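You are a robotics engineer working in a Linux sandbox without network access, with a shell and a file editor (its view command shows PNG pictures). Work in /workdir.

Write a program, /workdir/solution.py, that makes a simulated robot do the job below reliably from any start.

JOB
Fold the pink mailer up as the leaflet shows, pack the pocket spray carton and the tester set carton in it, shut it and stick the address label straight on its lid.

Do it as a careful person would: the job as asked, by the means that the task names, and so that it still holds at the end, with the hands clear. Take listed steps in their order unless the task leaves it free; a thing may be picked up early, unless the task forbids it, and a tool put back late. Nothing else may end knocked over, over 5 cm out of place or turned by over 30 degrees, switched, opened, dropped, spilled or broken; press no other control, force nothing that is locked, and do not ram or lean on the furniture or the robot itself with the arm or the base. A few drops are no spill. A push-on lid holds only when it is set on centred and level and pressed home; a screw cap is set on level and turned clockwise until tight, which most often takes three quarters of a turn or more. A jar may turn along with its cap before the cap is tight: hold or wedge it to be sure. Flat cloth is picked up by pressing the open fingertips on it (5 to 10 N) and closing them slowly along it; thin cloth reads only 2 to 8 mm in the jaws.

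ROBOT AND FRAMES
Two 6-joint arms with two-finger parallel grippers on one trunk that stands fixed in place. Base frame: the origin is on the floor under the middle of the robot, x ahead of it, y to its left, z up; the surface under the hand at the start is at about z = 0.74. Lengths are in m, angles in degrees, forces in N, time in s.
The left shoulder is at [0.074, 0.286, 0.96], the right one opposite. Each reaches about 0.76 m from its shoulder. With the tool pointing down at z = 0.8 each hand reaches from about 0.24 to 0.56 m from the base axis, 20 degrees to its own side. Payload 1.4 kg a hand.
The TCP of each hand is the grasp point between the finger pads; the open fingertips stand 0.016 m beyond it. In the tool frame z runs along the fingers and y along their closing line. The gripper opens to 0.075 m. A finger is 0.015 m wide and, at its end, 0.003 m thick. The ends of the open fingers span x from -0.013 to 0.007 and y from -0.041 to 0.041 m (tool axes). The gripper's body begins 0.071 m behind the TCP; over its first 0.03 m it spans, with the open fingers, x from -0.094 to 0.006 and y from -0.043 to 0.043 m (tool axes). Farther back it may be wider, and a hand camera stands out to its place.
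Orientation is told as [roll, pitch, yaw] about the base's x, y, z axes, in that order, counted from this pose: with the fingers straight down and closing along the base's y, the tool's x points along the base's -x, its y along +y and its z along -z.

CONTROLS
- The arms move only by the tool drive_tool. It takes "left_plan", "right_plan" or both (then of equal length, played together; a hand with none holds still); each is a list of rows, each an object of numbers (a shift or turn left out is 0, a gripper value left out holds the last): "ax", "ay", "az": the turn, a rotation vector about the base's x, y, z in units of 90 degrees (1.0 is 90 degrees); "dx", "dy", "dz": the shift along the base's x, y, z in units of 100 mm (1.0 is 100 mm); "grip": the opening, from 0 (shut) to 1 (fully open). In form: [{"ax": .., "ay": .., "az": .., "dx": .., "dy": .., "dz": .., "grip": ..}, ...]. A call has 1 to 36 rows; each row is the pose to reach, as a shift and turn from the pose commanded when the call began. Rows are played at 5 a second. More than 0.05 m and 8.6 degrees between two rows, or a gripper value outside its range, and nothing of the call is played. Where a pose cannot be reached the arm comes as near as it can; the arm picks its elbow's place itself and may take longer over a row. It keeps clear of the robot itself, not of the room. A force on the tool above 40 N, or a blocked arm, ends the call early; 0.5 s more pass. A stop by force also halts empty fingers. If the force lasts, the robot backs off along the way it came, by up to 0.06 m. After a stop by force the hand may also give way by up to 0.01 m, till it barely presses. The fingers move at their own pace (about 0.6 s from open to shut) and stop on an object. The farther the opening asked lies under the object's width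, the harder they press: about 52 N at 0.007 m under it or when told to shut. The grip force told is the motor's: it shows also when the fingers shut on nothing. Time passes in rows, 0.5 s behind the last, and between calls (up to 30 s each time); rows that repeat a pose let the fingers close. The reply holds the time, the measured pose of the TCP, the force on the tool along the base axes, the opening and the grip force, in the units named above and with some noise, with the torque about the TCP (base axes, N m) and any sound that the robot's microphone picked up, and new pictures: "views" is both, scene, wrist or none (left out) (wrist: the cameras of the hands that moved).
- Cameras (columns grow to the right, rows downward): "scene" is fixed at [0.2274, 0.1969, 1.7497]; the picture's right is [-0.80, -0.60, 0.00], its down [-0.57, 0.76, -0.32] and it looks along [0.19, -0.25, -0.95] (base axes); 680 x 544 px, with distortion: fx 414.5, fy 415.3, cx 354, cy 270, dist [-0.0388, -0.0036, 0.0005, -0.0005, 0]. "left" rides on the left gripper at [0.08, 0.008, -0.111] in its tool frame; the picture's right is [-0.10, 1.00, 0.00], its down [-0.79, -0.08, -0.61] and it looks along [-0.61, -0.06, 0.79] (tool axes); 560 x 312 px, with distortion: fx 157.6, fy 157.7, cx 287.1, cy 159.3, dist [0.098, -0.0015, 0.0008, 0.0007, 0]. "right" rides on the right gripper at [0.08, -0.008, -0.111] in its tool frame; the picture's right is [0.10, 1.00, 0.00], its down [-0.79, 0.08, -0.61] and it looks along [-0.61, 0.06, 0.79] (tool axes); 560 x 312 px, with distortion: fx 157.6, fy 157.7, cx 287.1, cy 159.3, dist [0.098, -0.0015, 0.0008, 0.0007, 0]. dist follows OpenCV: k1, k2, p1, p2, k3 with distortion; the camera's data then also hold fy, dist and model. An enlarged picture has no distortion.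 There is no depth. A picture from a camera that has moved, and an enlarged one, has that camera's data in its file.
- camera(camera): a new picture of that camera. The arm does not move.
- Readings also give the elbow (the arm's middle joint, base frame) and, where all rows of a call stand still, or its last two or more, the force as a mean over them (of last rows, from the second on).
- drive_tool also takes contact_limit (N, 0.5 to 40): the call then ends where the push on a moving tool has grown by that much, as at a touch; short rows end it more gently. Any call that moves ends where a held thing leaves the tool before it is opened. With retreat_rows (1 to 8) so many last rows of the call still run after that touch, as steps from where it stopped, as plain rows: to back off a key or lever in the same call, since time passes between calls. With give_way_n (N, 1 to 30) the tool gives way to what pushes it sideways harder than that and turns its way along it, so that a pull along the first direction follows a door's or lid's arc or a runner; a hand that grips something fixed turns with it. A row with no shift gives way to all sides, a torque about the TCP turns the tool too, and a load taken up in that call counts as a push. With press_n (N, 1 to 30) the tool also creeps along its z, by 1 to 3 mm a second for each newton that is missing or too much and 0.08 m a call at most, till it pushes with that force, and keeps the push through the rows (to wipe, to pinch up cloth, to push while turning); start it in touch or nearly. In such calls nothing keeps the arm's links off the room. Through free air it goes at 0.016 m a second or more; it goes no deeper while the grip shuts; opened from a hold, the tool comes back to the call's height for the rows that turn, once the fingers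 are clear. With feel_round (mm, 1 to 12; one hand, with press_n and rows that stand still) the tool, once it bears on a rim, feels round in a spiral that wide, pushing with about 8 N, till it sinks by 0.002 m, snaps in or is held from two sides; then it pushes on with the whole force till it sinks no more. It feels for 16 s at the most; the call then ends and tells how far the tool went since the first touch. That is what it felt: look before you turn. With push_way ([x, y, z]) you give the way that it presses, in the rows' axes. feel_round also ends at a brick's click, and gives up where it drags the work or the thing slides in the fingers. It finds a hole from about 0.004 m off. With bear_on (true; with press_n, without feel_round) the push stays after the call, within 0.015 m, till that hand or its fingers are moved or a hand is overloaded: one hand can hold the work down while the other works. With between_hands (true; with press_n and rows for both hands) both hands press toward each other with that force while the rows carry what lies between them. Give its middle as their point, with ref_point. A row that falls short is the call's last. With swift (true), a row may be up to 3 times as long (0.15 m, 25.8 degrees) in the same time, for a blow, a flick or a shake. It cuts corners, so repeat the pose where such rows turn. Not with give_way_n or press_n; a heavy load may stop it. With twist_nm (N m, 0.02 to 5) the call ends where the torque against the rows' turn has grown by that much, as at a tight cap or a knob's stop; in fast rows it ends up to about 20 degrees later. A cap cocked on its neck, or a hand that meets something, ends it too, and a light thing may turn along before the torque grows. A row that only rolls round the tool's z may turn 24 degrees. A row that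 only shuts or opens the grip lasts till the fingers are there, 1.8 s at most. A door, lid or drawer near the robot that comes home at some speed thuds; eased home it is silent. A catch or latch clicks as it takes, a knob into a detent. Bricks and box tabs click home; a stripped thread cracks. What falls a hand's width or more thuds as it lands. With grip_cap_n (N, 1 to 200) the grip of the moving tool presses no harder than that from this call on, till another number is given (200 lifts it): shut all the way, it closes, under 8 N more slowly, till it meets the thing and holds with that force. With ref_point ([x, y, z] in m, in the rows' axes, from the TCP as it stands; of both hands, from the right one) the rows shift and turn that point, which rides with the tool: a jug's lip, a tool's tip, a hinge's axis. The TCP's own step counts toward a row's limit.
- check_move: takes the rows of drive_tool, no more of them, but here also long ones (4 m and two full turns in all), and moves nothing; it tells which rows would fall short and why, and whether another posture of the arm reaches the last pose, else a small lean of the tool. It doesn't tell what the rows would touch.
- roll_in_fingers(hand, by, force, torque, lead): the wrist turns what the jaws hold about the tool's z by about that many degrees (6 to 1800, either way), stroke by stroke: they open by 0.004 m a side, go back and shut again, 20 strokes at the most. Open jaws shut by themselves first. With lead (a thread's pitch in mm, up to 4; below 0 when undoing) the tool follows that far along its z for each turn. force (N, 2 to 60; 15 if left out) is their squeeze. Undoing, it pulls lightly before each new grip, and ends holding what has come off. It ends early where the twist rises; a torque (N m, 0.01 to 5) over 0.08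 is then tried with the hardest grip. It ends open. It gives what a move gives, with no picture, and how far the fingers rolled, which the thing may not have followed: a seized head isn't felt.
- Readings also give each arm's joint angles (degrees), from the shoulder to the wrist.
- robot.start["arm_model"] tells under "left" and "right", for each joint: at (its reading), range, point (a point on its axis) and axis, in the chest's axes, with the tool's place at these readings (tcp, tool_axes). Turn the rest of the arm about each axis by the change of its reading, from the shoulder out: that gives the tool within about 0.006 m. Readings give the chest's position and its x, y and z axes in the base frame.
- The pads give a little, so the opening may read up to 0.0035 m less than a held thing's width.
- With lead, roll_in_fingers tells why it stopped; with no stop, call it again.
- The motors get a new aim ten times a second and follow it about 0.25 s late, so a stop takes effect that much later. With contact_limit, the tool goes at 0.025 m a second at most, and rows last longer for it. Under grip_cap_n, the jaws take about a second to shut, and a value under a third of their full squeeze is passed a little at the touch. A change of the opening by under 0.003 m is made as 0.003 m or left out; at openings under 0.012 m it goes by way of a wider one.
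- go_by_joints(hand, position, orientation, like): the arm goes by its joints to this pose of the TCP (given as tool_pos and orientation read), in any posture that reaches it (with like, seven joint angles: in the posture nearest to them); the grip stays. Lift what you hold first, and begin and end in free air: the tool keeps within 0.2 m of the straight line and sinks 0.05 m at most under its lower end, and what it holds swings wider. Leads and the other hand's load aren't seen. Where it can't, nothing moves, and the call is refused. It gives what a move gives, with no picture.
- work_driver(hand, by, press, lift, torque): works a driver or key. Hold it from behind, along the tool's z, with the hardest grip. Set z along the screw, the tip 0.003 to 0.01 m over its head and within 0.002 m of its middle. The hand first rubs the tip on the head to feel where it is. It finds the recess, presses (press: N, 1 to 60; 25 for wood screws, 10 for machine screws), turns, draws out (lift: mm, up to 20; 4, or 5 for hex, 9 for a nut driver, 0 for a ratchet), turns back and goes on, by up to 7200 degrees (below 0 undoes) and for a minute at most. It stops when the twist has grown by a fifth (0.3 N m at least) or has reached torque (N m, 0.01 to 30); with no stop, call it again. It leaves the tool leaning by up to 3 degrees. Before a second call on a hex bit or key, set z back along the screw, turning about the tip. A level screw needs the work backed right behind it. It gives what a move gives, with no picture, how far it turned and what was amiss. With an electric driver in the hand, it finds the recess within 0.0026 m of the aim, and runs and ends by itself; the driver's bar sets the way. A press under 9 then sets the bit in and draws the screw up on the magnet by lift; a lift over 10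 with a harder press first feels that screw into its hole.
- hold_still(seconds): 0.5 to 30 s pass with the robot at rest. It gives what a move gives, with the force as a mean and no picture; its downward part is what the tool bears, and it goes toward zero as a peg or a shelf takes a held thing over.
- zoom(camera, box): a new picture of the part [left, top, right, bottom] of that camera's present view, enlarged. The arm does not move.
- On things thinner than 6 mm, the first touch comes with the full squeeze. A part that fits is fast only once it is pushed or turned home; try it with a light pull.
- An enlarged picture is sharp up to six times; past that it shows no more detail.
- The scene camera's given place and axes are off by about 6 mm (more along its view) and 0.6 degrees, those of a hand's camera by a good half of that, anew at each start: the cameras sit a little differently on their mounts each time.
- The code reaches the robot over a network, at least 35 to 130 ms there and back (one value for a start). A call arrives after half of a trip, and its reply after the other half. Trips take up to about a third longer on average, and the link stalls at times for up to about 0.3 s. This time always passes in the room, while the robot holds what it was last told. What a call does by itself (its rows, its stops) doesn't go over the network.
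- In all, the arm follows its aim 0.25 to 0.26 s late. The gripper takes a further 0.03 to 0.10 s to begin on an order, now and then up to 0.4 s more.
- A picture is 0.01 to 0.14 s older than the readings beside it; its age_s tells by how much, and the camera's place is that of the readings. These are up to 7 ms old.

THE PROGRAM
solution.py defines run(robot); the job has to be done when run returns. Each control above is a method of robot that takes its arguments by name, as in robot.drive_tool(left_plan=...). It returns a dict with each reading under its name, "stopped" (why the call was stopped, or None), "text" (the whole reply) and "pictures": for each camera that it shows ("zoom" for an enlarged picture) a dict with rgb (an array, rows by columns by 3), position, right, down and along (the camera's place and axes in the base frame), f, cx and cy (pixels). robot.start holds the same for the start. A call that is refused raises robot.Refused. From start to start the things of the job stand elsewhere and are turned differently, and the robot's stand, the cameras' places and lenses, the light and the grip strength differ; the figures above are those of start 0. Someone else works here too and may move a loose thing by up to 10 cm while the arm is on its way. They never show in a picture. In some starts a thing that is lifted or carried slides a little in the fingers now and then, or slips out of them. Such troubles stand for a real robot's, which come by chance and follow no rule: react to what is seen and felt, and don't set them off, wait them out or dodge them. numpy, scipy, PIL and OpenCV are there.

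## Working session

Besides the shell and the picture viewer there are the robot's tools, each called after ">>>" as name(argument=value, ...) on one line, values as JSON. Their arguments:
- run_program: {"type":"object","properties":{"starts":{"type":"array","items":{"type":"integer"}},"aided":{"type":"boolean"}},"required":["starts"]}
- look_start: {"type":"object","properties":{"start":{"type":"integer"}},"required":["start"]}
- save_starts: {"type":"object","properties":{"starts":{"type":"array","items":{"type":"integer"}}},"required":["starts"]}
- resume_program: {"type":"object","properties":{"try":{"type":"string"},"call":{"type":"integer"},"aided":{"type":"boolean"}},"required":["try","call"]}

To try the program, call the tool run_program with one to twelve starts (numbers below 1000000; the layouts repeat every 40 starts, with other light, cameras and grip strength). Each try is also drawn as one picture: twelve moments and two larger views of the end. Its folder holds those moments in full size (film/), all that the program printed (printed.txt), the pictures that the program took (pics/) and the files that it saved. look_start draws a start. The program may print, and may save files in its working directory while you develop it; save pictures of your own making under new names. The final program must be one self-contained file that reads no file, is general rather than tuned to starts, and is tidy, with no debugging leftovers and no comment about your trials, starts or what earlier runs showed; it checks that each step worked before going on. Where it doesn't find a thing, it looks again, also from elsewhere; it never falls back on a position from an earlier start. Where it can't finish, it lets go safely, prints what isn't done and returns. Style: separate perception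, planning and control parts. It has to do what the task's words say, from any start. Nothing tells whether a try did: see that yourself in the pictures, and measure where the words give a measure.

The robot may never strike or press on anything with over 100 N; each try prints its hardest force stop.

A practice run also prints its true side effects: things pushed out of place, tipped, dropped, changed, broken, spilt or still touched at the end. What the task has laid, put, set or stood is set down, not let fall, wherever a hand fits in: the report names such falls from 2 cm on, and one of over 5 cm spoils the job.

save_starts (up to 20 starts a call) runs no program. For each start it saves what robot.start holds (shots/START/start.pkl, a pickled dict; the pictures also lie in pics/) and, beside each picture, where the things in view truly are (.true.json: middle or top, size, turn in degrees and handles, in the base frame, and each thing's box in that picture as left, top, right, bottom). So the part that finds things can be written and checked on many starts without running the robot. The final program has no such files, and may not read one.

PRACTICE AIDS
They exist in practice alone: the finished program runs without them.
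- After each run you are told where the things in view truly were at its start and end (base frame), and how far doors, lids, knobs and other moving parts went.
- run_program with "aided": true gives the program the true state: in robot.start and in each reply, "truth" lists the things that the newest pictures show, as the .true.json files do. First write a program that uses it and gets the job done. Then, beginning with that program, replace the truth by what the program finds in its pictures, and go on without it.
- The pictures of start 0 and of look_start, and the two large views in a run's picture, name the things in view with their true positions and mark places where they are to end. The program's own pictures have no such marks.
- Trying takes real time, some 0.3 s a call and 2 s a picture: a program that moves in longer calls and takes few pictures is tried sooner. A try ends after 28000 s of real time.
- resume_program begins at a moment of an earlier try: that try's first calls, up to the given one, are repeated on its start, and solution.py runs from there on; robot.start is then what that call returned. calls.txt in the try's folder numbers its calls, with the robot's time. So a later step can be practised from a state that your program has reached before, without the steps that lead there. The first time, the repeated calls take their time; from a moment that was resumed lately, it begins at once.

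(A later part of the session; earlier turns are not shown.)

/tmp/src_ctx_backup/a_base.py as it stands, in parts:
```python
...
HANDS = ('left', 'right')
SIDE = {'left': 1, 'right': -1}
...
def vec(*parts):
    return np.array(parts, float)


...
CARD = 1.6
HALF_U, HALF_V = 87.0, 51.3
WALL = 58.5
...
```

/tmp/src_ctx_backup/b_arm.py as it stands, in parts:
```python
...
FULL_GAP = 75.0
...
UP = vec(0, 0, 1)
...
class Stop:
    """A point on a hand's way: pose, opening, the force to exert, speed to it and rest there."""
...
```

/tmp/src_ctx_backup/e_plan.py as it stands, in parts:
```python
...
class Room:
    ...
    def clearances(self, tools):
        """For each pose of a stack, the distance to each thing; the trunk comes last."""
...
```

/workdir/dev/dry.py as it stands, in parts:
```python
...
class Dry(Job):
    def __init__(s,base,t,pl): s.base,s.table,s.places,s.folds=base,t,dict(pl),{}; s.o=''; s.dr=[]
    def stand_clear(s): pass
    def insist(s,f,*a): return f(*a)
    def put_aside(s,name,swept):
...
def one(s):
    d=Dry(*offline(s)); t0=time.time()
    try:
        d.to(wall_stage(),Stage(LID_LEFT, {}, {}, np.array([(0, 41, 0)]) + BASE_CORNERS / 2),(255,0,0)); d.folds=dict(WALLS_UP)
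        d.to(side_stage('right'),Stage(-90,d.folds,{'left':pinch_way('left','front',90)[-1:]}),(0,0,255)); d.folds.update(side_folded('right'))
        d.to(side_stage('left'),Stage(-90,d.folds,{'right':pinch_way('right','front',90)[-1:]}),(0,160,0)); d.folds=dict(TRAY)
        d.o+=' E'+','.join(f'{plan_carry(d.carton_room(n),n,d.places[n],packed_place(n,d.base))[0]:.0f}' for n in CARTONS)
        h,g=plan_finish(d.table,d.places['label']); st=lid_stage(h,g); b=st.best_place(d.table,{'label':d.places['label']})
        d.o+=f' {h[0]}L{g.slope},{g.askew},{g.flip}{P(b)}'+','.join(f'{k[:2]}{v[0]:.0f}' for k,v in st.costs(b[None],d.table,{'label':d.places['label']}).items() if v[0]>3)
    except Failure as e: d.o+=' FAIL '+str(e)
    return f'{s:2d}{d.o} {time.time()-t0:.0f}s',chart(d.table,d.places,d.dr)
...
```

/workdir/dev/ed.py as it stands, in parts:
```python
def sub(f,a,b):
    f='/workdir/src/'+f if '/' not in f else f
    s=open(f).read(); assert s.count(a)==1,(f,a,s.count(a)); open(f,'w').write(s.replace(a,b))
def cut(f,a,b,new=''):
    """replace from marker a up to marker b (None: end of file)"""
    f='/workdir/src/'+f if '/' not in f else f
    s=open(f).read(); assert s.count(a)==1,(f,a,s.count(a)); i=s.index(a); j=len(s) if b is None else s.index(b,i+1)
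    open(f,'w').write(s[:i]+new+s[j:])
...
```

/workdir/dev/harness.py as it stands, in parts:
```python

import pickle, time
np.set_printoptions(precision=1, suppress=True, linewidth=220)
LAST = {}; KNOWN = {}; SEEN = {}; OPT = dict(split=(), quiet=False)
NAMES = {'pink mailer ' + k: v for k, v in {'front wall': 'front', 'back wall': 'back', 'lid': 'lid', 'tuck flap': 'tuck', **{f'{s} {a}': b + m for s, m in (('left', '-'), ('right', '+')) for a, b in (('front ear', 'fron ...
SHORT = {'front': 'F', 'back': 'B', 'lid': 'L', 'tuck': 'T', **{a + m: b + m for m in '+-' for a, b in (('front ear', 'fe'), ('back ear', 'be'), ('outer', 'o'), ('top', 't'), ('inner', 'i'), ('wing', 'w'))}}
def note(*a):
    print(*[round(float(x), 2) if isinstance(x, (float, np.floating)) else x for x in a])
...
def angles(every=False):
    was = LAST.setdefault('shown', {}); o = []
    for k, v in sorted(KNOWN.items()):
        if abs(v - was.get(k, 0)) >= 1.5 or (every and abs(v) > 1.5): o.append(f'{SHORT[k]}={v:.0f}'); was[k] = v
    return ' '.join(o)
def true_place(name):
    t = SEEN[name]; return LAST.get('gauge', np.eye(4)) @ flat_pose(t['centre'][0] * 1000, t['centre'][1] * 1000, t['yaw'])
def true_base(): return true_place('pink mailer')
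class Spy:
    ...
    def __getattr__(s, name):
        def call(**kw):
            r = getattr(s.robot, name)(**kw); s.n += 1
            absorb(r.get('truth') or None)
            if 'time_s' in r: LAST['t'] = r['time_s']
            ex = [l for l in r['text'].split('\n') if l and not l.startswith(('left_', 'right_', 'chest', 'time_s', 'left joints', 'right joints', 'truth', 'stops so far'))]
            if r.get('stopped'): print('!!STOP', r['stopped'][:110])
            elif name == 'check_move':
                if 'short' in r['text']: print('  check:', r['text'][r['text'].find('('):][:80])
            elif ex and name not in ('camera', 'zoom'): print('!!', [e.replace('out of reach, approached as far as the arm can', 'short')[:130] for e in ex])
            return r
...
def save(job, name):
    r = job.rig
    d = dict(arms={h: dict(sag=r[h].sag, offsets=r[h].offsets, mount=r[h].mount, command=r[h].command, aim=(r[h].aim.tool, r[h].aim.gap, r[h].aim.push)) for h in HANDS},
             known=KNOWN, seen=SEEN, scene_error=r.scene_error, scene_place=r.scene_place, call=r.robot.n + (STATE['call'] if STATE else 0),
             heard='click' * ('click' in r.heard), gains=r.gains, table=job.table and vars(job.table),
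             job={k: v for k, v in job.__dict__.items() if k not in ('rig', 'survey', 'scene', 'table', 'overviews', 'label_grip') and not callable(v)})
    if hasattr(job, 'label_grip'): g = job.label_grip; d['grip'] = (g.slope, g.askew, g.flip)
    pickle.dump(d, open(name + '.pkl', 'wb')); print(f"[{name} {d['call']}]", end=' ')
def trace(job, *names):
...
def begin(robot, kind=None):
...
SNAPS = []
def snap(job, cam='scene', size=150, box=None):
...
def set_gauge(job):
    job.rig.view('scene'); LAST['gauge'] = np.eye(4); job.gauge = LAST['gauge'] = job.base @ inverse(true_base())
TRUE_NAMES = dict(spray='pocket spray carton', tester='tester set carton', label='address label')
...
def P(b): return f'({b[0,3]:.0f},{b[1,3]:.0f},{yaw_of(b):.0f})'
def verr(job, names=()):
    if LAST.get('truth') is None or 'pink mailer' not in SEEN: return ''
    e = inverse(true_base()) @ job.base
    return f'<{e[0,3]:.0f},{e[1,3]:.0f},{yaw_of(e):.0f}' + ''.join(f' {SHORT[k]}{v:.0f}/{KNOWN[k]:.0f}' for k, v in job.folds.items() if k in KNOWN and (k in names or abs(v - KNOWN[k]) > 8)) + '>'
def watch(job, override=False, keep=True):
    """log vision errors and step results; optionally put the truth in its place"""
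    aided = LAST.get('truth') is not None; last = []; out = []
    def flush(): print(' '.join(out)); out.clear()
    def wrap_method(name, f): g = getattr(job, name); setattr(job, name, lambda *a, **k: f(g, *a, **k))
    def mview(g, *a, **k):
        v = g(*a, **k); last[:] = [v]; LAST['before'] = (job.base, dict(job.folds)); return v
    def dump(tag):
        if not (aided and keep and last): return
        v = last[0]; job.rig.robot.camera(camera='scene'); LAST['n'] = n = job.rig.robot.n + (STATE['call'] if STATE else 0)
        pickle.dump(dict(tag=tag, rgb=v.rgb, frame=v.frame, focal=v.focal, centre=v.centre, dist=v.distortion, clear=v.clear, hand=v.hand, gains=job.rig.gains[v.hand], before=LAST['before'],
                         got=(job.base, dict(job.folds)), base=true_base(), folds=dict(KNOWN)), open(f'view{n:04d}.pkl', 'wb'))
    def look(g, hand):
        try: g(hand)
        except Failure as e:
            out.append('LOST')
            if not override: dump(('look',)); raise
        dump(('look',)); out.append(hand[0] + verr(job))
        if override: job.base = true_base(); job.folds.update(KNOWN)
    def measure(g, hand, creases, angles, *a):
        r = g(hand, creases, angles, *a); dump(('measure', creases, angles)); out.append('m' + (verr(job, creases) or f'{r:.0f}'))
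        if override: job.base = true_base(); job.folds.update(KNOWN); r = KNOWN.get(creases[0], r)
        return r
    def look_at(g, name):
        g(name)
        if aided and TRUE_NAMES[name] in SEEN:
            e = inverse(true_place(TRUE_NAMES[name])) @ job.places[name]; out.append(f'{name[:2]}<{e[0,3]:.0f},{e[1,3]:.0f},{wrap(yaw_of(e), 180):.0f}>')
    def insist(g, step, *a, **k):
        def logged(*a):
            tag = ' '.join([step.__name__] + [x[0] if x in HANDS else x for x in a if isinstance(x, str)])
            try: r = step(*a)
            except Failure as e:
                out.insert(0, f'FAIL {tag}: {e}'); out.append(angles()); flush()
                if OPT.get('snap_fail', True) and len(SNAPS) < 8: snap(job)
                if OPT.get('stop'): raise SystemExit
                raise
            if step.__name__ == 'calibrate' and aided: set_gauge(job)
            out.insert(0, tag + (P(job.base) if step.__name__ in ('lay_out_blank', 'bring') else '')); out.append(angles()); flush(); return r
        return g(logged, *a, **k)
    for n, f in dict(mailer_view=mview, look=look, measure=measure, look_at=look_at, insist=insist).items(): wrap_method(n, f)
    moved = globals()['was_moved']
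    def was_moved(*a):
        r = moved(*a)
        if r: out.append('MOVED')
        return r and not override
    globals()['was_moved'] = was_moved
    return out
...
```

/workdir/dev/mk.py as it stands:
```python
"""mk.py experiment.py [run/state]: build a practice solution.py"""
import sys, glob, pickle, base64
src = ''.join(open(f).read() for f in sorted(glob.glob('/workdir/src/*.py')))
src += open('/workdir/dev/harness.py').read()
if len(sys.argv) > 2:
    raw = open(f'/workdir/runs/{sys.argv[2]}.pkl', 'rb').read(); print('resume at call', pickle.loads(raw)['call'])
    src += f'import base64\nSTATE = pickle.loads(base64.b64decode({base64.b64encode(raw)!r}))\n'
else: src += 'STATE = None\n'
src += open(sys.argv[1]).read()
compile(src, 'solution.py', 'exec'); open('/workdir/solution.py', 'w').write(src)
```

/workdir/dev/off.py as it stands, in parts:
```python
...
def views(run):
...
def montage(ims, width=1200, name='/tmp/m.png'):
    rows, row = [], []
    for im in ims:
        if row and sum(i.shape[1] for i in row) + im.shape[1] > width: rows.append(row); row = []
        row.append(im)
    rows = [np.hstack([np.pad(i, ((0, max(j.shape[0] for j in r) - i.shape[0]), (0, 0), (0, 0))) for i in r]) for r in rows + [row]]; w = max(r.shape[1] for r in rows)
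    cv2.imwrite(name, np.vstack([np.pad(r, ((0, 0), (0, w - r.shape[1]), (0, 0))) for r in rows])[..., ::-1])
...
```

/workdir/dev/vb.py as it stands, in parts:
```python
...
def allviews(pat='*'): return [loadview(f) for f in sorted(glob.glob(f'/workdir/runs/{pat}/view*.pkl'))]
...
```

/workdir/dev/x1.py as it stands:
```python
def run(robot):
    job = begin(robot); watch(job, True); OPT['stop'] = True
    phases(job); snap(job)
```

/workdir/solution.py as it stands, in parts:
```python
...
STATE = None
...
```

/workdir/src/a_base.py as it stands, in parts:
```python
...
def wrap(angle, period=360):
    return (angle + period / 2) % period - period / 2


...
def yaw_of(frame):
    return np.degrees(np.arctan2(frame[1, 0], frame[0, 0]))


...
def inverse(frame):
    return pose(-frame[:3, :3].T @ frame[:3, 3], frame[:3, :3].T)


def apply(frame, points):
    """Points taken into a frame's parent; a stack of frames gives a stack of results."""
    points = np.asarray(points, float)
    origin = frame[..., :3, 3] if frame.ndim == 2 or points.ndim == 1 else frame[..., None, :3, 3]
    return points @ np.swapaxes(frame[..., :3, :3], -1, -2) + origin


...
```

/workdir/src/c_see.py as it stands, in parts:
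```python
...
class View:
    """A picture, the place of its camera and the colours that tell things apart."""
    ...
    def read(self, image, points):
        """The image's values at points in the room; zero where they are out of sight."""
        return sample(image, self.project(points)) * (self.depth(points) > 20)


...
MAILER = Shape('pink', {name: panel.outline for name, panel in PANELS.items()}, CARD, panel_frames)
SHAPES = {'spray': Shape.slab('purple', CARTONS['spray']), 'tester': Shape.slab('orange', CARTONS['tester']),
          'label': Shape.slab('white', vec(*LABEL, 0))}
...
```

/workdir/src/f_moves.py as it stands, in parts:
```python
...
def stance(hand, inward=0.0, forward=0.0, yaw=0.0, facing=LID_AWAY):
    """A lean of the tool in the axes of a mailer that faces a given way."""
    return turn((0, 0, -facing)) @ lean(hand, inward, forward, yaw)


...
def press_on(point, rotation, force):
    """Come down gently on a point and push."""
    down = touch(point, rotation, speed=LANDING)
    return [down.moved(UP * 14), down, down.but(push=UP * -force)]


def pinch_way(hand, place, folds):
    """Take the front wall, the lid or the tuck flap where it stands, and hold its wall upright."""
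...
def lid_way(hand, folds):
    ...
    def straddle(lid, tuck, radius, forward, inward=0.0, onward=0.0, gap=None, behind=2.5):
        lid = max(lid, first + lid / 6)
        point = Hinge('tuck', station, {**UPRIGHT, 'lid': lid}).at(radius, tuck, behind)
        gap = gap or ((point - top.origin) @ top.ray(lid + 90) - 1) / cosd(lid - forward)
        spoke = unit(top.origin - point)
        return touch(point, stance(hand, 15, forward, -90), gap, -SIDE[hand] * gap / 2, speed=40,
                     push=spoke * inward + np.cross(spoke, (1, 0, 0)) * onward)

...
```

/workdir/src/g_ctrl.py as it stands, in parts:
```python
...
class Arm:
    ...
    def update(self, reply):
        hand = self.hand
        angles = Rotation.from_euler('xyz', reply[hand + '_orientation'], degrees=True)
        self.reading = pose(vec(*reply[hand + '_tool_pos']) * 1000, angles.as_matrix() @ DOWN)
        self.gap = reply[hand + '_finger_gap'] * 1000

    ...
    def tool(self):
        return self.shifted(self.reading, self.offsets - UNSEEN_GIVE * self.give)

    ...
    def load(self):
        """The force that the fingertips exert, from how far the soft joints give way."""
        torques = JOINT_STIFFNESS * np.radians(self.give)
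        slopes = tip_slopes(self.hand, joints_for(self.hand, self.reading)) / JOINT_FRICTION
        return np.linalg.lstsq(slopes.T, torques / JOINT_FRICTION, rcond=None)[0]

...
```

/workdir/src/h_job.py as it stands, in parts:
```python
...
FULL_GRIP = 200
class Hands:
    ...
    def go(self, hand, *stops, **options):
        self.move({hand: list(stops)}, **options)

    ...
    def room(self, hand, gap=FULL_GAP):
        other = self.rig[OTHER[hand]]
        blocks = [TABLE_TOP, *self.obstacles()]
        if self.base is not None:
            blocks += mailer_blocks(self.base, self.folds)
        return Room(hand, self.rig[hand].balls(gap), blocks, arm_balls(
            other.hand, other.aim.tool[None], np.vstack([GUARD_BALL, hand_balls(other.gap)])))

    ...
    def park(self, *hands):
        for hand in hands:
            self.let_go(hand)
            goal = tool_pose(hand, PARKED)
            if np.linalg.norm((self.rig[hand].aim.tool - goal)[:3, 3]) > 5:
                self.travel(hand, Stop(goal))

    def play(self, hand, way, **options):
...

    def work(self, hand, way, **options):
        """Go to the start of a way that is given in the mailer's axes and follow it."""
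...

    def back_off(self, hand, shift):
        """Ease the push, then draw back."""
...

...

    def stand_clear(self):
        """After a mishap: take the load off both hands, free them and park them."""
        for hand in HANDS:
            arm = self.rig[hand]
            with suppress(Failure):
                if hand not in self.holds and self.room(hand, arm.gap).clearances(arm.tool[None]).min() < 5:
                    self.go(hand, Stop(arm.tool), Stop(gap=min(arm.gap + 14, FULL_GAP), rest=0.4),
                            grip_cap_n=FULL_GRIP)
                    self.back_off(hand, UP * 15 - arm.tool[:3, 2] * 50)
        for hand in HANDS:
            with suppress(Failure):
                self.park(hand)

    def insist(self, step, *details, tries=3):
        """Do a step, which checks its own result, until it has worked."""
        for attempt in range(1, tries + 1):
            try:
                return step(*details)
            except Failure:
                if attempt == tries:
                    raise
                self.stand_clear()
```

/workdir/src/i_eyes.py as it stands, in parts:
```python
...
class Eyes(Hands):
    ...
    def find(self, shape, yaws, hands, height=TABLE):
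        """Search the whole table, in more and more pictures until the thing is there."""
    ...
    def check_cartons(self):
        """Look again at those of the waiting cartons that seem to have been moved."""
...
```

```bash
cd /workdir && cat > /tmp/e.py <<'EOF'
exec(open('/workdir/dev/ed.py').read())
sub('f_moves.py', "first + lid / 6", "first + lid / 10")
cut('h_job.py', "    def stand_clear(", "    def insist(", '''    def stand_clear(self):
        """Take the load off both hands, free them and park them."""
        for hand in HANDS:
            arm = self.rig[hand]
            arm.cargo = NO_BALLS
            with suppress(Failure):
                self.go(hand, Stop(arm.tool), grip_cap_n=FULL_GRIP)
                if hand not in self.holds and self.room(hand, arm.gap).clearances(arm.tool[None]).min() < 5:
                    self.go(hand, Stop(gap=min(arm.gap + 14, FULL_GAP), rest=0.4))
                    self.back_off(hand, UP * 15 - arm.tool[:3, 2] * 50)
        for hand in HANDS:
            with suppress(Failure):
                self.park(hand)

''')
H='/workdir/dev/harness.py'
sub(H, "if hasattr(job, 'label_grip'): g", "if job.label_grip: g")
sub(H, """            if r.get('stopped'): print('!!STOP', r['stopped'][:110])
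            elif name == 'check_move':
                if 'short' in r['text']: print('  check:', r['text'][r['text'].find('('):][:80])
            elif ex and name not in ('camera', 'zoom'): print('!!', [e.replace('out of reach, approached as far as the arm can', 'short')[:130] for e in ex])""",
"""            if r.get('stopped'): OUT.append(f'!!STOP@{s.n + (STATE["call"] if STATE else 0)}(' + r['stopped'][:70] + ')')
            elif name == 'check_move':
                if 'short' in r['text']: OUT.append('check(' + r['text'][r['text'].find('(') + 1:][:40])
            elif ex and name not in ('camera', 'zoom'): OUT.append('!(' + ';'.join(e.replace('out of reach, approached as far as the arm can', 'short')[:70] for e in ex) + ')')""")
sub(H, "LAST = {};", "OUT = []; LAST = {};")
sub(H, """; print(f"[{name} {d['call']}]", end=' ')""", """; log(f"[{name} {d['call']}]")""")
sub(H, "def note(*a):", """def log(line, show=False):
    open('log.txt', 'a').write(line + '\\n')
    if show or OPT.get('verbose'): print(line)
def note(*a):""")
cut(H, "def watch(job", None, '''def watch(job, override=False, keep=True):
    """log vision errors and step results; optionally put the truth in its place"""
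    aided = LAST.get('truth') is not None; last = []; out = OUT; G = globals()
    def calls(): return job.rig.robot.n + (STATE['call'] if STATE else 0)
    def flush(show=False): log(' '.join(out), show); out.clear()
    def wrap_method(name, f): g = getattr(job, name); setattr(job, name, lambda *a, **k: f(g, *a, **k))
    def mview(g, *a, **k):
        v = g(*a, **k); last[:] = [v]; LAST['before'] = (job.base, dict(job.folds)); return v
    def dump(tag, v=None, **more):
        v = v or (last and last[0])
        if aided: job.rig.robot.camera(camera='scene')
        if not (keep and v): return
        pickle.dump(dict(tag=tag, rgb=v.rgb, frame=v.frame, focal=v.focal, centre=v.centre, dist=v.distortion, clear=v.clear, hand=v.hand, gains=job.rig.gains[v.hand or 'scene'], before=LAST.get('before'),
                         got=(job.base, dict(job.folds)), base=true_base() if aided else job.base, folds=dict(KNOWN), **more), open(f'view{calls():04d}.pkl', 'wb'))
    def look(g, hand):
        try: r = g(hand)
        except Failure as e: out.append('LOST'); dump(('look',)); raise
        dump(('look',)); out.append(hand[0] + verr(job))
        if override: job.base = true_base(); job.folds.update(KNOWN)
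        return MAILER, job.base, job.folds
    def measure(g, hand, creases, angles, *a):
        g(hand, creases, angles, *a); dump(('measure', creases, angles)); out.append('m' + (verr(job, creases[:1]) or f'{job.folds[creases[0]]:.0f}'))
        if override: job.base = true_base(); job.folds.update(KNOWN)
    def thing_error(name, place):
        if aided and TRUE_NAMES[name] in SEEN:
            e = inverse(true_place(TRUE_NAMES[name])) @ place; out.append(f'{name[:2]}<{e[0,3]:.0f},{e[1,3]:.0f},{wrap(yaw_of(e), 180):.0f}>')
    def look_at(g, name): r = g(name); thing_error(name, r[1]); return r
    def look_at_lid(g): r = g(); thing_error('label', r[1]); out.append('on' + P(inverse(job.base) @ r[1])); return r
    def find_things(g):
        g()
        for n in SHAPES: thing_error(n, job.places[n])
    def stand_clear(g):
        if sys.exc_info()[0] is Failure:
            out.append(f'CLEAR@{calls()}({sys.exc_info()[1]})')
            if OPT.get('snap_fail', True) and len(SNAPS) < 12 and job.base is not None: snap(job)
        g()
    def insist(g, step, *a, **k):
        def logged(*a):
            tag = ' '.join([step.__name__] + [x[0] if x in HANDS else x for x in a if isinstance(x, str)])
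            try: r = step(*a)
            except Failure as e:
                out.insert(0, f'FAIL {tag}: {e}'); out.append(angles()); flush(True)
                if OPT.get('stop'): snap(job); raise SystemExit
                raise
            if step.__name__ == 'calibrate' and aided: set_gauge(job)
            out.insert(0, tag + (P(job.base) if step.__name__ in ('lay_out_blank', 'bring') else '')); out.append(angles()); flush(); return r
        return g(logged, *a, **k)
    for n, f in dict(mailer_view=mview, look=look, measure=measure, look_at=look_at, look_at_lid=look_at_lid, find_things=find_things, insist=insist, stand_clear=stand_clear).items(): wrap_method(n, f)
    moved = G['was_moved']
    def was_moved(views, shape, base, folds={}):
        r = moved(views, shape, base, folds)
        if r: out.append('MOVED'); dump(('moved', shape.colour), views[0], place=base)
        return r and not override
    G['was_moved'] = was_moved
    return out
def verdict(job):
    if LAST.get('truth') is None: return
    for c in ('left', 'right', 'scene'): job.rig.robot.camera(camera=c)
    inv = inverse(true_base()); o = f't={LAST["t"]:.0f} ' + ' '.join(f'{SHORT[k]}{v:.0f}' for k, v in sorted(KNOWN.items()) if abs(v - 90) > 4 and k[:4] != 'wing')
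    for k, n in TRUE_NAMES.items():
        if n in SEEN: o += f' {k[:2]}{P(inv @ true_place(n))}z{SEEN[n]["centre"][2] * 1000 - 740:.0f}'
    log('END ' + o, True)
PHASES = ['get_ready', 'fold_walls', 'fold_sides', 'pack_cartons', 'shut', 'label']
def phases(job, last=99):
    """run the job from the saved step on, saving after each step, up to step `last`"""
    count = [0, 0]; job.done = getattr(job, 'done', 0); insist = job.insist
    def counted(step, *a, **k):
        if count[1]: return insist(step, *a, **k)
        count[0] += 1
        if count[0] <= job.done: return
        if count[0] > last: raise SystemExit
        count[1] = 1; insist(step, *a, **k); count[1] = 0; job.done = count[0]
        if count[0] >= 3 and OPT.get('save', True): save(job, f's{count[0]}')
    job.insist = counted
    if job.done: job.find_things = lambda: None
    try:
        for p in PHASES: getattr(job, p)()
    except Failure as e: log(f'GAVE UP in step {count[0]}: {e}', True)
    except SystemExit: return
    job.stand_clear(); verdict(job)
''')
sub(H, "import pickle, time", "import pickle, time, sys")
open('/workdir/dev/x1.py','w').write('''def run(robot):
    job = begin(robot); watch(job); phases(job); snap(job, size=110)
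    if 'address label' in SEEN: log(str(SEEN['address label']))
''')
sub('/workdir/dev/dry.py', "pinch_way('left','front',90)", "pinch_way('left','front',d.folds)")
sub('/workdir/dev/dry.py', "pinch_way('right','front',90)", "pinch_way('right','front',d.folds)")
sub('/workdir/dev/dry.py', "    def stand_clear(s): pass", "    def stand_clear(s): pass\n    def check_cartons(s): pass")
EOF
python /tmp/e.py && cat dev/state.py && OMP_NUM_THREADS=1 python dev/dry.py
```

```text
exec(open('/workdir/dev/off.py').read()); exec(open('/workdir/dev/lay.py').read())
def offline(s):
    """base, table, places of a layout, from a run if there is one"""
    f=sorted(glob.glob(f'/workdir/runs/*_start{s}/found.pkl')+glob.glob(f'/workdir/shots/{s}/found.pkl'))
    if not f:
        class R: start=pickle.load(open(f'/workdir/shots/{s}/start.pkl','rb'))
        j=Eyes(R); j.base=search(j.overviews[:1],MAILER,range(0,360,6))[0]; j.survey.blank_lies_at(j.base)
        for v in j.overviews: j.survey.add_picture(v,True)
        j.survey.settle(); j.survey.settle(); j.base=j.survey.blank; j.find_things()
        f=[f'/workdir/shots/{s}/found.pkl']; pickle.dump(dict(table=vars(j.table),job=dict(base=j.base,places=j.places)),open(f[0],'wb'))
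    d=pickle.load(open(f[0],'rb')); t=Table.__new__(Table); t.__dict__.update(d['table'])
    return d['job']['base'],t,d['job']['places']
def chart(table,places,bases,k=.33):
    im=np.full((int(760*k),int(1000*k),3),255,np.uint8)
    def px(p): p=np.asarray(p); return np.round(np.stack([(500-p[...,1])*k,(860-p[...,0])*k],-1)).astype(np.int32)
    X,Y=np.meshgrid(860-np.arange(im.shape[0])/k,500-np.arange(im.shape[1])/k,indexing='ij'); P=np.stack([X,Y,X*0+TABLE],-1)
    im[table.inset(P)>0]=(200,230,200); im[table.distance(P)<0]=(120,120,120)
    for n,p in places.items():
        b=thing_block(n,p); cv2.fillPoly(im,[px(apply(b.frame,np.array([(-1,-1,0),(1,-1,0),(1,1,0),(-1,1,0)])*b.size/2))],dict(spray=(150,0,255),tester=(255,130,0),label=(0,0,0))[n])
    for pts,col in bases:
        q=px(pts); q=q[(q>=0).all(1)&(q<im.shape[1::-1]).all(1)]; im[q[:,1],q[:,0]]=col
    return im
def P(b): return f'({b[0,3]:.0f},{b[1,3]:.0f},{yaw_of(b):.0f})'
 0 ~x1(435,-105,8)te7 ~(405,-45,-90)(405,-45,-90) E12,12 lL60,0,-1(375,0,-90) 14s
 1 sp>(545,315,0)c48 ~x1(420,-30,-0) ~(405,0,-90)(405,0,-90) E12,10 rL60,-15,1(375,-105,-90)ri8 16s
 2 sp>(320,315,0)c103 te>(575,315,0)c52 ~x2(450,15,8) ~(435,105,-90) ~(405,0,-90) E12,12 lL60,0,-1(375,0,-90) 19s
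 3 ~x1(450,-120,0) ~(405,-75,-90)la5(405,-75,-90) E12,10 lL60,0,-1(390,15,-90) 9s
 4 ~ba10x1(450,-135,-8)ba6,la6 ~(420,30,-90)(420,30,-90) E12,12 lL65,-45,1(375,0,-82) 11s
 5 ~x2(435,-45,8)la8 sp>(230,330,90)c61 ~(390,165,-82) ~(375,-15,-98) E3,12 lL60,0,-1(375,0,-90) 18s
 6 sp>(260,300,0)c60 te>(545,285,120)c49 ~x1(420,-15,0) ~(405,60,-90)(405,60,-90) E10,12 lL60,15,-1(375,0,-90) 20s
 7 ~x1(420,-60,0) ~(405,15,-90)(405,15,-90) E12,12 lL60,0,-1(375,0,-90) 10s
 8 te>(350,360,0)c66 ~x1(435,-30,0) ~(420,60,-90)(420,60,-90) E12,12 lL60,30,-1(360,-15,-90) 12s
 9 sp>(290,360,0)c38 ~x1(435,45,8) ~(420,105,-90)(420,105,-90) E12,12 lL60,-45,1(390,15,-82) 13s
10 ~x2(435,-15,0) ~(375,30,-82)la4 ~(405,-15,-90) E12,12 lL60,0,-1(375,0,-90) 11s
11 ~x1(420,-15,0)la8 ~(420,75,-82) ~(405,30,-90) E12,12 lL60,0,-1(375,0,-90) 10s
12 sp>(365,345,30)c51 ~x1(420,-30,0) ~(405,-15,-90)(405,-15,-90) E12,12 lL60,0,-1(390,15,-90) 15s
14 te>(515,345,60)c53 ~ba10x2(390,15,-0)ba10,tr34,le5,la16 ~ba23(405,90,-90)(405,90,-90) E10,12 lL60,0,-1(375,0,-90) 13s
15 ~x1(435,-30,8)te9 ~(420,15,-82) ~(405,-15,-90) E12,12 lL60,0,-1(375,0,-90) 10s
16 sp>(320,330,60)c52 ~x1(420,-15,-0) ~(405,60,-90)(405,60,-90) E12,12 lL60,0,-1(375,0,-90) 15s
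17 te>(335,315,0)c67 ~x2(435,-60,0)ba6 ~(435,75,-90) ~(405,-45,-90) E12,12 lL60,0,-1(375,0,-90) 16s
18 ~x1(465,-45,0) sp>(260,330,60)c51 ~(405,105,-82) ~(405,60,-90) E12,10 lL70,0,-1(375,0,-90) 14s
19 ~x1(465,-45,0)la9 ~(345,90,-74)la7 ~(405,45,-90) E12,12 lL60,0,-1(375,0,-90) 10s
```

```bash
cd /workdir && python dev/mk.py dev/x1.py
```

```text
(no output)
```

>>> run_program(starts=[7,1], aided=true)

```text
start 7: the program ran to its end; ended at 823 s after 467 calls; force stops 0; side effects: none; picture: runs/079_start7/film.png
truly, at the start (base frame, m): pink mailer middle [0.374, 0.027, 0.741], turned -110.0 degrees; pocket spray carton middle [0.369, 0.295, 0.749], turned -34.0 degrees; pink mailer inside top [0.378, 0.025, 0.742], turned -110.0 degrees; tester set carton middle [0.517, 0.297, 0.748], turned -145.0 degrees; address label middle [0.433, -0.366, 0.815], turned -95.0 degrees; pink mailer left front ear middle [0.335, 0.153, 0.741], turned to -0.0 degrees (shut 90.0, open 0.0); pink mailer left wall top middle [0.424, 0.167, 0.741], turned to -0.0 degrees (shut 90.0, open 0.0); pink mailer left inner wall middle [0.434, 0.196, 0.741], turned to -0.0 degrees (shut 90.0, open 0.0); pink mailer left outer wall middle [0.413, 0.136, 0.741], turned to -0.0 degrees (shut 90.0, open 0.0); pink mailer right front ear middle [0.264, -0.047, 0.741], turned to -0.0 degrees (shut 90.0, open 0.0); pink mailer right wall top middle [0.324, -0.114, 0.741], turned to -0.0 degrees (shut 90.0, open 0.0); pink mailer right outer wall middle [0.335, -0.083, 0.741], turned to -0.0 degrees (shut 90.0, open 0.0); pink mailer right inner wall middle [0.314, -0.143, 0.741], turned to -0.0 degrees (shut 90.0, open 0.0); pink mailer front wall middle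 [0.298, 0.053, 0.741], turned to 0.0 degrees (shut 90.0, open 0.0); pink mailer left back ear middle [0.484, 0.101, 0.741], turned to 0.0 degrees (shut 90.0, open 0.0); pink mailer right back ear middle [0.413, -0.1, 0.741], turned to 0.0 degrees (shut 90.0, open 0.0)
truly, at the end (base frame, m): pink mailer middle [0.392, 0.01, 0.741], turned -92.0 degrees; pocket spray carton middle [0.39, 0.011, 0.751], turned -91.0 degrees; pink mailer inside top [0.396, 0.01, 0.742], turned -92.0 degrees; tester set carton middle [0.517, 0.297, 0.748], turned -145.0 degrees; address label middle [0.433, -0.366, 0.815], turned -95.0 degrees; label feeder middle [0.476, -0.369, 0.777], turned -95.0 degrees; pink mailer left lid wing middle [0.447, 0.107, 0.85], turned to 0.0 degrees (shut 90.0, open 0.0); pink mailer left wall top middle [0.395, 0.095, 0.8], turned to 83.6 degrees (shut 90.0, open 0.0); pink mailer left front ear middle [0.366, 0.096, 0.769], turned to 89.4 degrees (shut 90.0, open 0.0); pink mailer right lid wing middle [0.441, -0.09, 0.85], turned to 0.2 degrees (shut 90.0, open 0.0); pink mailer left outer wall middle [0.395, 0.098, 0.771], turned to 89.6 degrees (shut 90.0, open 0.0)
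truly, parts that move: pink mailer left front ear turns from 90 (shut) to 0 (open) degrees: -0 at the start, -7.3 to 158.3 on the way, 89.4 at the end; pink mailer left wall top turns from 90 (shut) to 0 (open) degrees: -0 at the start, -0 to 83.6 on the way, 83.6 at the end; pink mailer left inner wall turns from 90 (shut) to 0 (open) degrees: -0 at the start, -0 to 109.8 on the way, 95.7 at the end; pink mailer left outer wall turns from 90 (shut) to 0 (open) degrees: -0 at the start, -0 to 90 on the way, 89.6 at the end; pink mailer right front ear turns from 90 (shut) to 0 (open) degrees: -0 at the start, -7.3 to 159.4 on the way, 89.5 at the end; pink mailer right wall top turns from 90 (shut) to 0 (open) degrees: -0 at the start, -0.3 to 84.8 on the way, 83.3 at the end; pink mailer right outer wall turns from 90 (shut) to 0 (open) degrees: -0 at the start, -0.1 to 90.5 on the way, 89.6 at the end; pink mailer right inner wall turns from 90 (shut) to 0 (open) degrees: -0 at the start, -0 to 109.3 on the way, 96 at the end
FAIL pack spray: the spray cannot be made out l<-3,-2,0 be+69/89> sp<-6,2,0> MOVED l<-3,-2,0 fe+78/90 be+69/89> 
FAIL pack spray: the spray cannot be made out CLEAR@364(the spray cannot be made out) l<-3,-3,0 fe+76/90 be+67/89> 
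FAIL pack spray: the spray cannot be made out CLEAR@395(the spray cannot be made out) l<-3,-3,0 fe+74/90 be+65/89> 
FAIL pack spray: the spray cannot be made out CLEAR@426(the spray cannot be made out) l<-2,-3,0 fe+73/90 be+65/89> 
GAVE UP in step 16: the spray cannot be made out
END t=823 i+96 i-96 L-0 t+83 t-84 T1 sp(-1,-2,1)z11 te(-291,115,-53)z8 la(374,54,-3)z75

start 1: the program ran to its end; ended at 624 s after 320 calls; force stops 0; side effects: none; picture: runs/079_start1/film.png
truly, at the start (base frame, m): pink mailer middle [0.49, -0.077, 0.741], turned -66.0 degrees; pocket spray carton middle [0.435, 0.255, 0.749], turned 137.0 degrees; pink mailer inside top [0.493, -0.076, 0.742], turned -66.0 degrees; tester set carton middle [0.613, 0.194, 0.748], turned -76.0 degrees; address label middle [0.49, -0.405, 0.815], turned -56.0 degrees; pink mailer front wall middle [0.417, -0.11, 0.741], turned to 0.0 degrees (shut 90.0, open 0.0); pink mailer right front ear middle [0.462, -0.207, 0.741], turned to -0.0 degrees (shut 90.0, open 0.0); pink mailer left front ear middle [0.374, -0.013, 0.741], turned to -0.0 degrees (shut 90.0, open 0.0); pink mailer right outer wall middle [0.538, -0.183, 0.741], turned to -0.0 degrees (shut 90.0, open 0.0); pink mailer right wall top middle [0.551, -0.213, 0.741], turned to -0.0 degrees (shut 90.0, open 0.0); pink mailer right inner wall middle [0.564, -0.241, 0.741], turned to -0.0 degrees (shut 90.0, open 0.0); label feeder middle [0.526, -0.381, 0.777], turned -56.0 degrees; pink mailer left outer wall middle [0.442, 0.029, 0.741], turned to -0.0 degrees (shut 90.0, open 0.0); pink mailer right back ear middle [0.606, -0.142, 0.741], turned to 0.0 degrees (shut 90.0, open 0.0); pink mailer back wall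 middle [0.563, -0.044, 0.741], turned to -0.0 degrees (shut 90.0, open 0.0); pink mailer left wall top middle [0.429, 0.058, 0.741], turned to -0.0 degrees (shut 90.0, open 0.0)
truly, at the end (base frame, m): pink mailer middle [0.403, 0.005, 0.741], turned -90.0 degrees; pocket spray carton middle [0.333, 0.285, 0.749], turned 90.0 degrees; pink mailer inside top [0.407, 0.005, 0.742], turned -90.0 degrees; tester set carton middle [0.613, 0.194, 0.748], turned -76.0 degrees; address label middle [0.49, -0.405, 0.815], turned -56.0 degrees; label feeder middle [0.526, -0.381, 0.777], turned -56.0 degrees; pink mailer left inner wall middle [0.404, 0.185, 0.742], turned to -0.0 degrees (shut 90.0, open 0.0); pink mailer left wall top middle [0.403, 0.153, 0.742], turned to -0.0 degrees (shut 90.0, open 0.0); pink mailer left front ear middle [0.348, 0.111, 0.769], turned to -0.9 degrees (shut 90.0, open 0.0); pink mailer left lid wing middle [0.463, 0.103, 0.85], turned to 0.0 degrees (shut 90.0, open 0.0); pink mailer right lid wing middle [0.462, -0.094, 0.85], turned to 0.7 degrees (shut 90.0, open 0.0); pink mailer left outer wall middle [0.403, 0.121, 0.741], turned to 0.3 degrees (shut 90.0, open 0.0); pink mailer right wall top middle [0.403, -0.08, 0.8], turned to 76.8 degrees (shut 90.0, open 0.0)
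truly, parts that move: pink mailer front wall turns from 90 (shut) to 0 (open) degrees: 0 at the start, 0 to 137.3 on the way, 82.2 at the end; pink mailer right front ear turns from 90 (shut) to 0 (open) degrees: -0 at the start, -3.1 to 156.6 on the way, 89.5 at the end; pink mailer left front ear turns from 90 (shut) to 0 (open) degrees: -0 at the start, -3.1 to 1.1 on the way, -0.9 at the end; pink mailer right outer wall turns from 90 (shut) to 0 (open) degrees: -0 at the start, -0 to 90.1 on the way, 89.6 at the end; pink mailer right wall top turns from 90 (shut) to 0 (open) degrees: -0 at the start, -0 to 81.6 on the way, 76.8 at the end; pink mailer right inner wall turns from 90 (shut) to 0 (open) degrees: -0 at the start, -0 to 109 on the way, 102.3 at the end; pink mailer left outer wall turns from 90 (shut) to 0 (open) degrees: -0 at the start, -0 to 0.6 on the way, 0.3 at the end; pink mailer right back ear turns from 90 (shut) to 0 (open) degrees: 0 at the start, -5.3 to 156.1 on the way, 89.4 at the end
FAIL lock_side_wall r: a side wall does not lock r<2,1,-1 F72/82 t+90/77 i+90/102> 
FAIL lock_side_wall r: a side wall does not lock CLEAR@262(a side wall does not lock) l<-2,-3,-1 F73/82 t+90/77 i+90/102> r<0,-1,-0 be+81/89 t+90/77 i+90/102> 
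FAIL lock_side_wall r: a side wall does not lock CLEAR@285(a side wall does not lock) l<-1,-3,-0 be+78/89 t+90/77 i+90/102> r<1,-1,-1 be+80/89 t+90/77 i+90/102> B=85
GAVE UP in step 10: a side wall does not lock
END t=624 B85 be--1 F82 fe--1 i+102 i--0 L1 o-0 t+77 t--0 T0 sp(-280,-70,180)z9 te(-189,210,14)z8 la(410,87,34)z75
```

```bash
cd /workdir && cat runs/079_start7/log.txt | cut -c1-260 | head -32; echo; cat runs/079_start1/log.txt | cut -c1-260 | head -20
```

```text
calibrate 
lay_out_blank(420,-58,1) sp<1,1,-0> te<-1,2,-0> la<-1,-3,-0> l<-1,2,-1> l<-1,3,-0> 
calibrate 
[s3 104]
raise_back_wall r<-3,-0,-0> l<-0,0,-0> m<-8,3,1 B78/80> B=80
[s4 130]
raise_front_wall l<-9,4,1> MOVED l<-9,4,1> r<-7,-2,0 B80/90> m<0,1,0 F85/83> B=72 F=83
[s5 169]
bring l front(405,15,-90) l<-4,3,0> MOVED l<-3,5,0> F=90
[s6 186]
fold_ear r front r<-1,-1,0 F81/90> m<-1,-2,0 F79/90 fe+85/95> fe+=95
[s7 198]
fold_ear r back l<-2,-2,0 fe+84/94> r<-2,-1,0 fe+84/94> m<-1,-2,0 fe+84/94 be+84/87> B=86 be+=87 F=83
[s8 221]
roll_side_wall r r<-2,-2,0 fe+84/94> !(heard: click) m<1,-0,0 o+91/90> be+=89 F=88 fe+=89 i+=96 o+=90 t+=84
[s9 242]
lock_side_wall r 
[s10 244]
bring r front(392,15,-90) r<1,-2,0> B=88 F=90
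[s11 256]
fold_ear l front l<-1,-3,0> m<-1,-3,0 fe-90/94> fe-=94
[s12 268]
fold_ear l back l<-1,-3,0 be+81/89> m<-1,-3,0 be+80/89 be-84/87> be-=87
[s13 280]
roll_side_wall l l<-0,-3,0 be+79/89> !!STOP@291(stopped in row 35 (left hand): the held thing left the tool; the comma) m<-3,-2,0 o-91/90 be+75/89> be-=89 fe-=90 i-=97 o-=90 t-=82
[s14 302]
lock_side_wall l l<-3,-2,0 be+72/89> !(heard: click) i-=96 t-=84
[s15 311]
FAIL pack spray: the spray cannot be made out l<-3,-2,0 be+69/89> sp<-6,2,0> MOVED l<-3,-2,0 fe+78/90 be+69/89> 
FAIL pack spray: the spray cannot be made out CLEAR@364(the spray cannot be made out) l<-3,-3,0 fe+76/90 be+67/89> 
FAIL pack spray: the spray cannot be made out CLEAR@395(the spray cannot be made out) l<-3,-3,0 fe+74/90 be+65/89> 
FAIL pack spray: the spray cannot be made out CLEAR@426(the spray cannot be made out) l<-2,-3,0 fe+73/90 be+65/89> 

calibrate 
put_aside spray sp<-1,-2,-0> te<0,1,0> la<-1,-0,-0> l<-1,-1,0> l<1,1,0> sp<5,3,-1> sp<4,8,0> 
lay_out_blank(436,-67,7) 
calibrate 
[s3 123]
raise_back_wall r<-3,-2,-0> l<-1,0,-0> m<0,5,-0 B80/80> B=80
[s4 149]
raise_front_wall l<0,5,-0> r<-1,-1,-1> m<1,2,-0 F83/82> B=74 F=82
[s5 182]
bring l front(405,0,-90) l<-2,5,-1> MOVED l<1,2,0> B=72 F=91
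[s6 199]
fold_ear r front r<-0,-1,-1 F78/91> m<-1,0,-0 F72/91 fe+83/93> fe+=93
[s7 211]
fold_ear r back l<-3,-1,-0 fe+81/93> r<-1,-0,0 fe+78/93> m<-1,-1,-0 fe+77/93 be+89/92> B=85 be+=92 F=82 L=2
[s8 234]
roll_side_wall r r<-1,-1,-0 F72/82 fe+74/93> m<2,0,-0 F73/82 o+90/90 fe+76/89 t+90/77 i+90/102> B=83 be+=89 fe+=89 i+=102 L=3 o+=90 t+=77
[s9 255]
FAIL lock_side_wall r: a side wall does not lock r<2,1,-1 F72/82 t+90/77 i+90/102> 
FAIL lock_side_wall r: a side wall does not lock CLEAR@262(a side wall does not lock) l<-2,-3,-1 F73/82 t+90/77 i+90/102> r<0,-1,-0 be+81/89 t+90/77 i+90/102> 
FAIL lock_side_wall r: a side wall does not lock CLEAR@285(a side wall does not lock) l<-1,-3,-0 be+78/89 t+90/77 i+90/102> r<1,-1,-1 be+80/89 t+90/77 i+90/102> B=85
```

```bash
cd /workdir && cat > /tmp/t.py <<'EOF'
exec(open('/workdir/dev/vb.py').read())
for y in (-70,-50,-30):
    R=stance('right',12,22,y); print(y,R[:,0].round(2).tolist(),R[:,2].round(2).tolist())
import os
fs=sorted(glob.glob('runs/079_start7/pics/*left.png')); print([f[-12:-9] for f in fs][-40:])
V={d['name']:(v,d) for v,d in allviews('079_start7')}; print([ (k[4:],d['tag'][0][:2]) for k,(v,d) in V.items()])
EOF
python /tmp/t.py; grep -n "camera" runs/079_start7/calls.txt | sed -n '/^31[0-9]/,/^345/p' | cut -c1-60 | tr '\n' ' '; ls runs/079_start1/pics | tail -30 | tr '\n' ' '
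```

```text
-70 [0.89, -0.32, -0.32] [-0.19, 0.37, -0.91]
-50 [0.7, -0.6, -0.39] [-0.19, 0.37, -0.91]
-30 [0.42, -0.8, -0.42] [-0.19, 0.37, -0.91]
['154', '158', '162', '198', '202', '206', '230', '234', '286', '294', '298', '306', '310', '329', '333', '345', '349', '352', '358', '362', '371', '377', '383', '389', '398', '402', '408', '414', '420', '429', '433', '439', '445', '451', '464', '468', '474', '480', '486', '492']
[('041', 'lo'), ('059', 'lo'), ('108', 'lo'), ('116', 'lo'), ('127', 'me'), ('134', 'lo'), ('138', 'mo'), ('142', 'lo'), ('149', 'lo'), ('169', 'me'), ('174', 'lo'), ('178', 'mo'), ('182', 'lo'), ('190', 'lo'), ('198', 'me'), ('205', 'lo'), ('213', 'lo'), ('221', 'me'), ('225', 'lo'), ('242', 'me'), ('252', 'lo'), ('260', 'lo'), ('268', 'me'), ('272', 'lo'), ('280', 'me'), ('284', 'lo'), ('302', 'me'), ('306', 'lo'), ('318', 'lo'), ('331', 'mo'), ('335', 'lo'), ('371', 'lo'), ('402', 'lo'), ('437', 'lo')]
317:317 617.6 s camera 318:318 618.2 s camera 321:321 620.5 s camera 324:324 622.7 s camera 330:330 634.9 s camera 331:331 635.2 s camera 334:334 643.2 s camera 335:335 644.0 s camera 343:343 661.8 s camera 346:346 666.2 s camera 349:349 670.9 s camera 352:352 675.4 s camera 355:355 680.0 s camera 358:358 684.5 s camera 361:361 689.1 s camera 364:364 693.5 s camera 370:370 699.1 s camera 371:371 699.7 s camera 374:374 703.6 s camera 377:377 708.3 s camera 380:380 712.9 s camera 383:383 717.3 s camera 386:386 721.8 s camera 389:389 726.3 s camera 392:392 730.9 s camera 395:395 735.4 s camera 401:401 741.0 s camera 402:402 741.9 s camera 405:405 745.2 s camera 408:408 749.9 s camera 411:411 754.6 s camera 414:414 759.2 s camera 417:417 763.9 s camera 420:420 768.4 s camera 423:423 772.9 s camera 426:426 777.4 s camera 436:436 785.2 s camera 437:437 785.9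 s camera 440:440 789.1 s camera 443:443 793.8 s camera 446:446 798.5 s camera 449:449 803.0 s camera 452:452 807.6 s camera 455:455 812.0 s camera 458:458 816.7 s camera 461:461 821.2 s camera 464:464 823.1 s camera 465:465 823.2 s camera 466:466 823.2 s camera 304_left.json 304_left.png 305_scene.json 305_scene.png 308_left.json 308_left.png 312_right.json 312_right.png 313_scene.json 313_scene.png 317_zoom.json 317_zoom.png 328_left.json 328_left.png 329_scene.json 329_scene.png 332_left.json 332_left.png 337_right.json 337_right.png 338_scene.json 338_scene.png 349_left.json 349_left.png 350_right.json 350_right.png 351_scene.json 351_scene.png 352_zoom.json 352_zoom.png 
```

```bash
cd /workdir && cat > dev/x2.py <<'EOF'
def run(robot):
    job = begin(robot); hand = 'right'
    job.look(hand)
    def fine(tag): job.rig.robot.camera(camera='scene'); job.rig.robot.camera(camera=hand); print(tag, {SHORT[k]: KNOWN[k] for k in ('outer+', 'top+', 'inner+', 'front', 'back', 'front ear+', 'back ear+')}, apply(inverse(true_base()), job.rig[hand].tip), OUT); OUT.clear()
    fine('before')
    for lean_, force in (((12, 22, 50), 8), ((12, 22, 50), 14), ((0, 22, 60), 18)):
        way = press_on(vec(-SIDE[hand] * (HALF_U - 4), -3, WALL + CARD), stance(hand, *lean_), force)
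        job.work(hand, way); fine(f'{lean_} {force}'); snap(job)
        job.play(hand, [way[1], way[0].moved(UP * 20)]); fine('off')
        if 'click' in job.rig.heard: break
    job.park('right'); snap(job, size=100)
EOF
python dev/mk.py dev/x2.py 079_start1/s9; cat > /tmp/t.py <<'EOF'
exec(open('/workdir/dev/vb.py').read())
import pickle
g=pickle.load(open('runs/079_start7/s15.pkl','rb'))['gains']
ims=[]
for n in ('371_left','377_left','383_left'):
    v=View(load('079_start7',n),g['left']); im=v.rgb.copy(); m=np.zeros_like(im); m[v.colours['pink']]=(255,120,160); m[v.colours['purple']]=(120,0,255); m[v.colours['green']]=(0,150,0)
    ims+=[im[::-1,::-1][60:,130:430],m[::-1,::-1][60:,130:430]]
montage(ims,1200)
EOF
python /tmp/t.py
```

```text
resume at call 255
```

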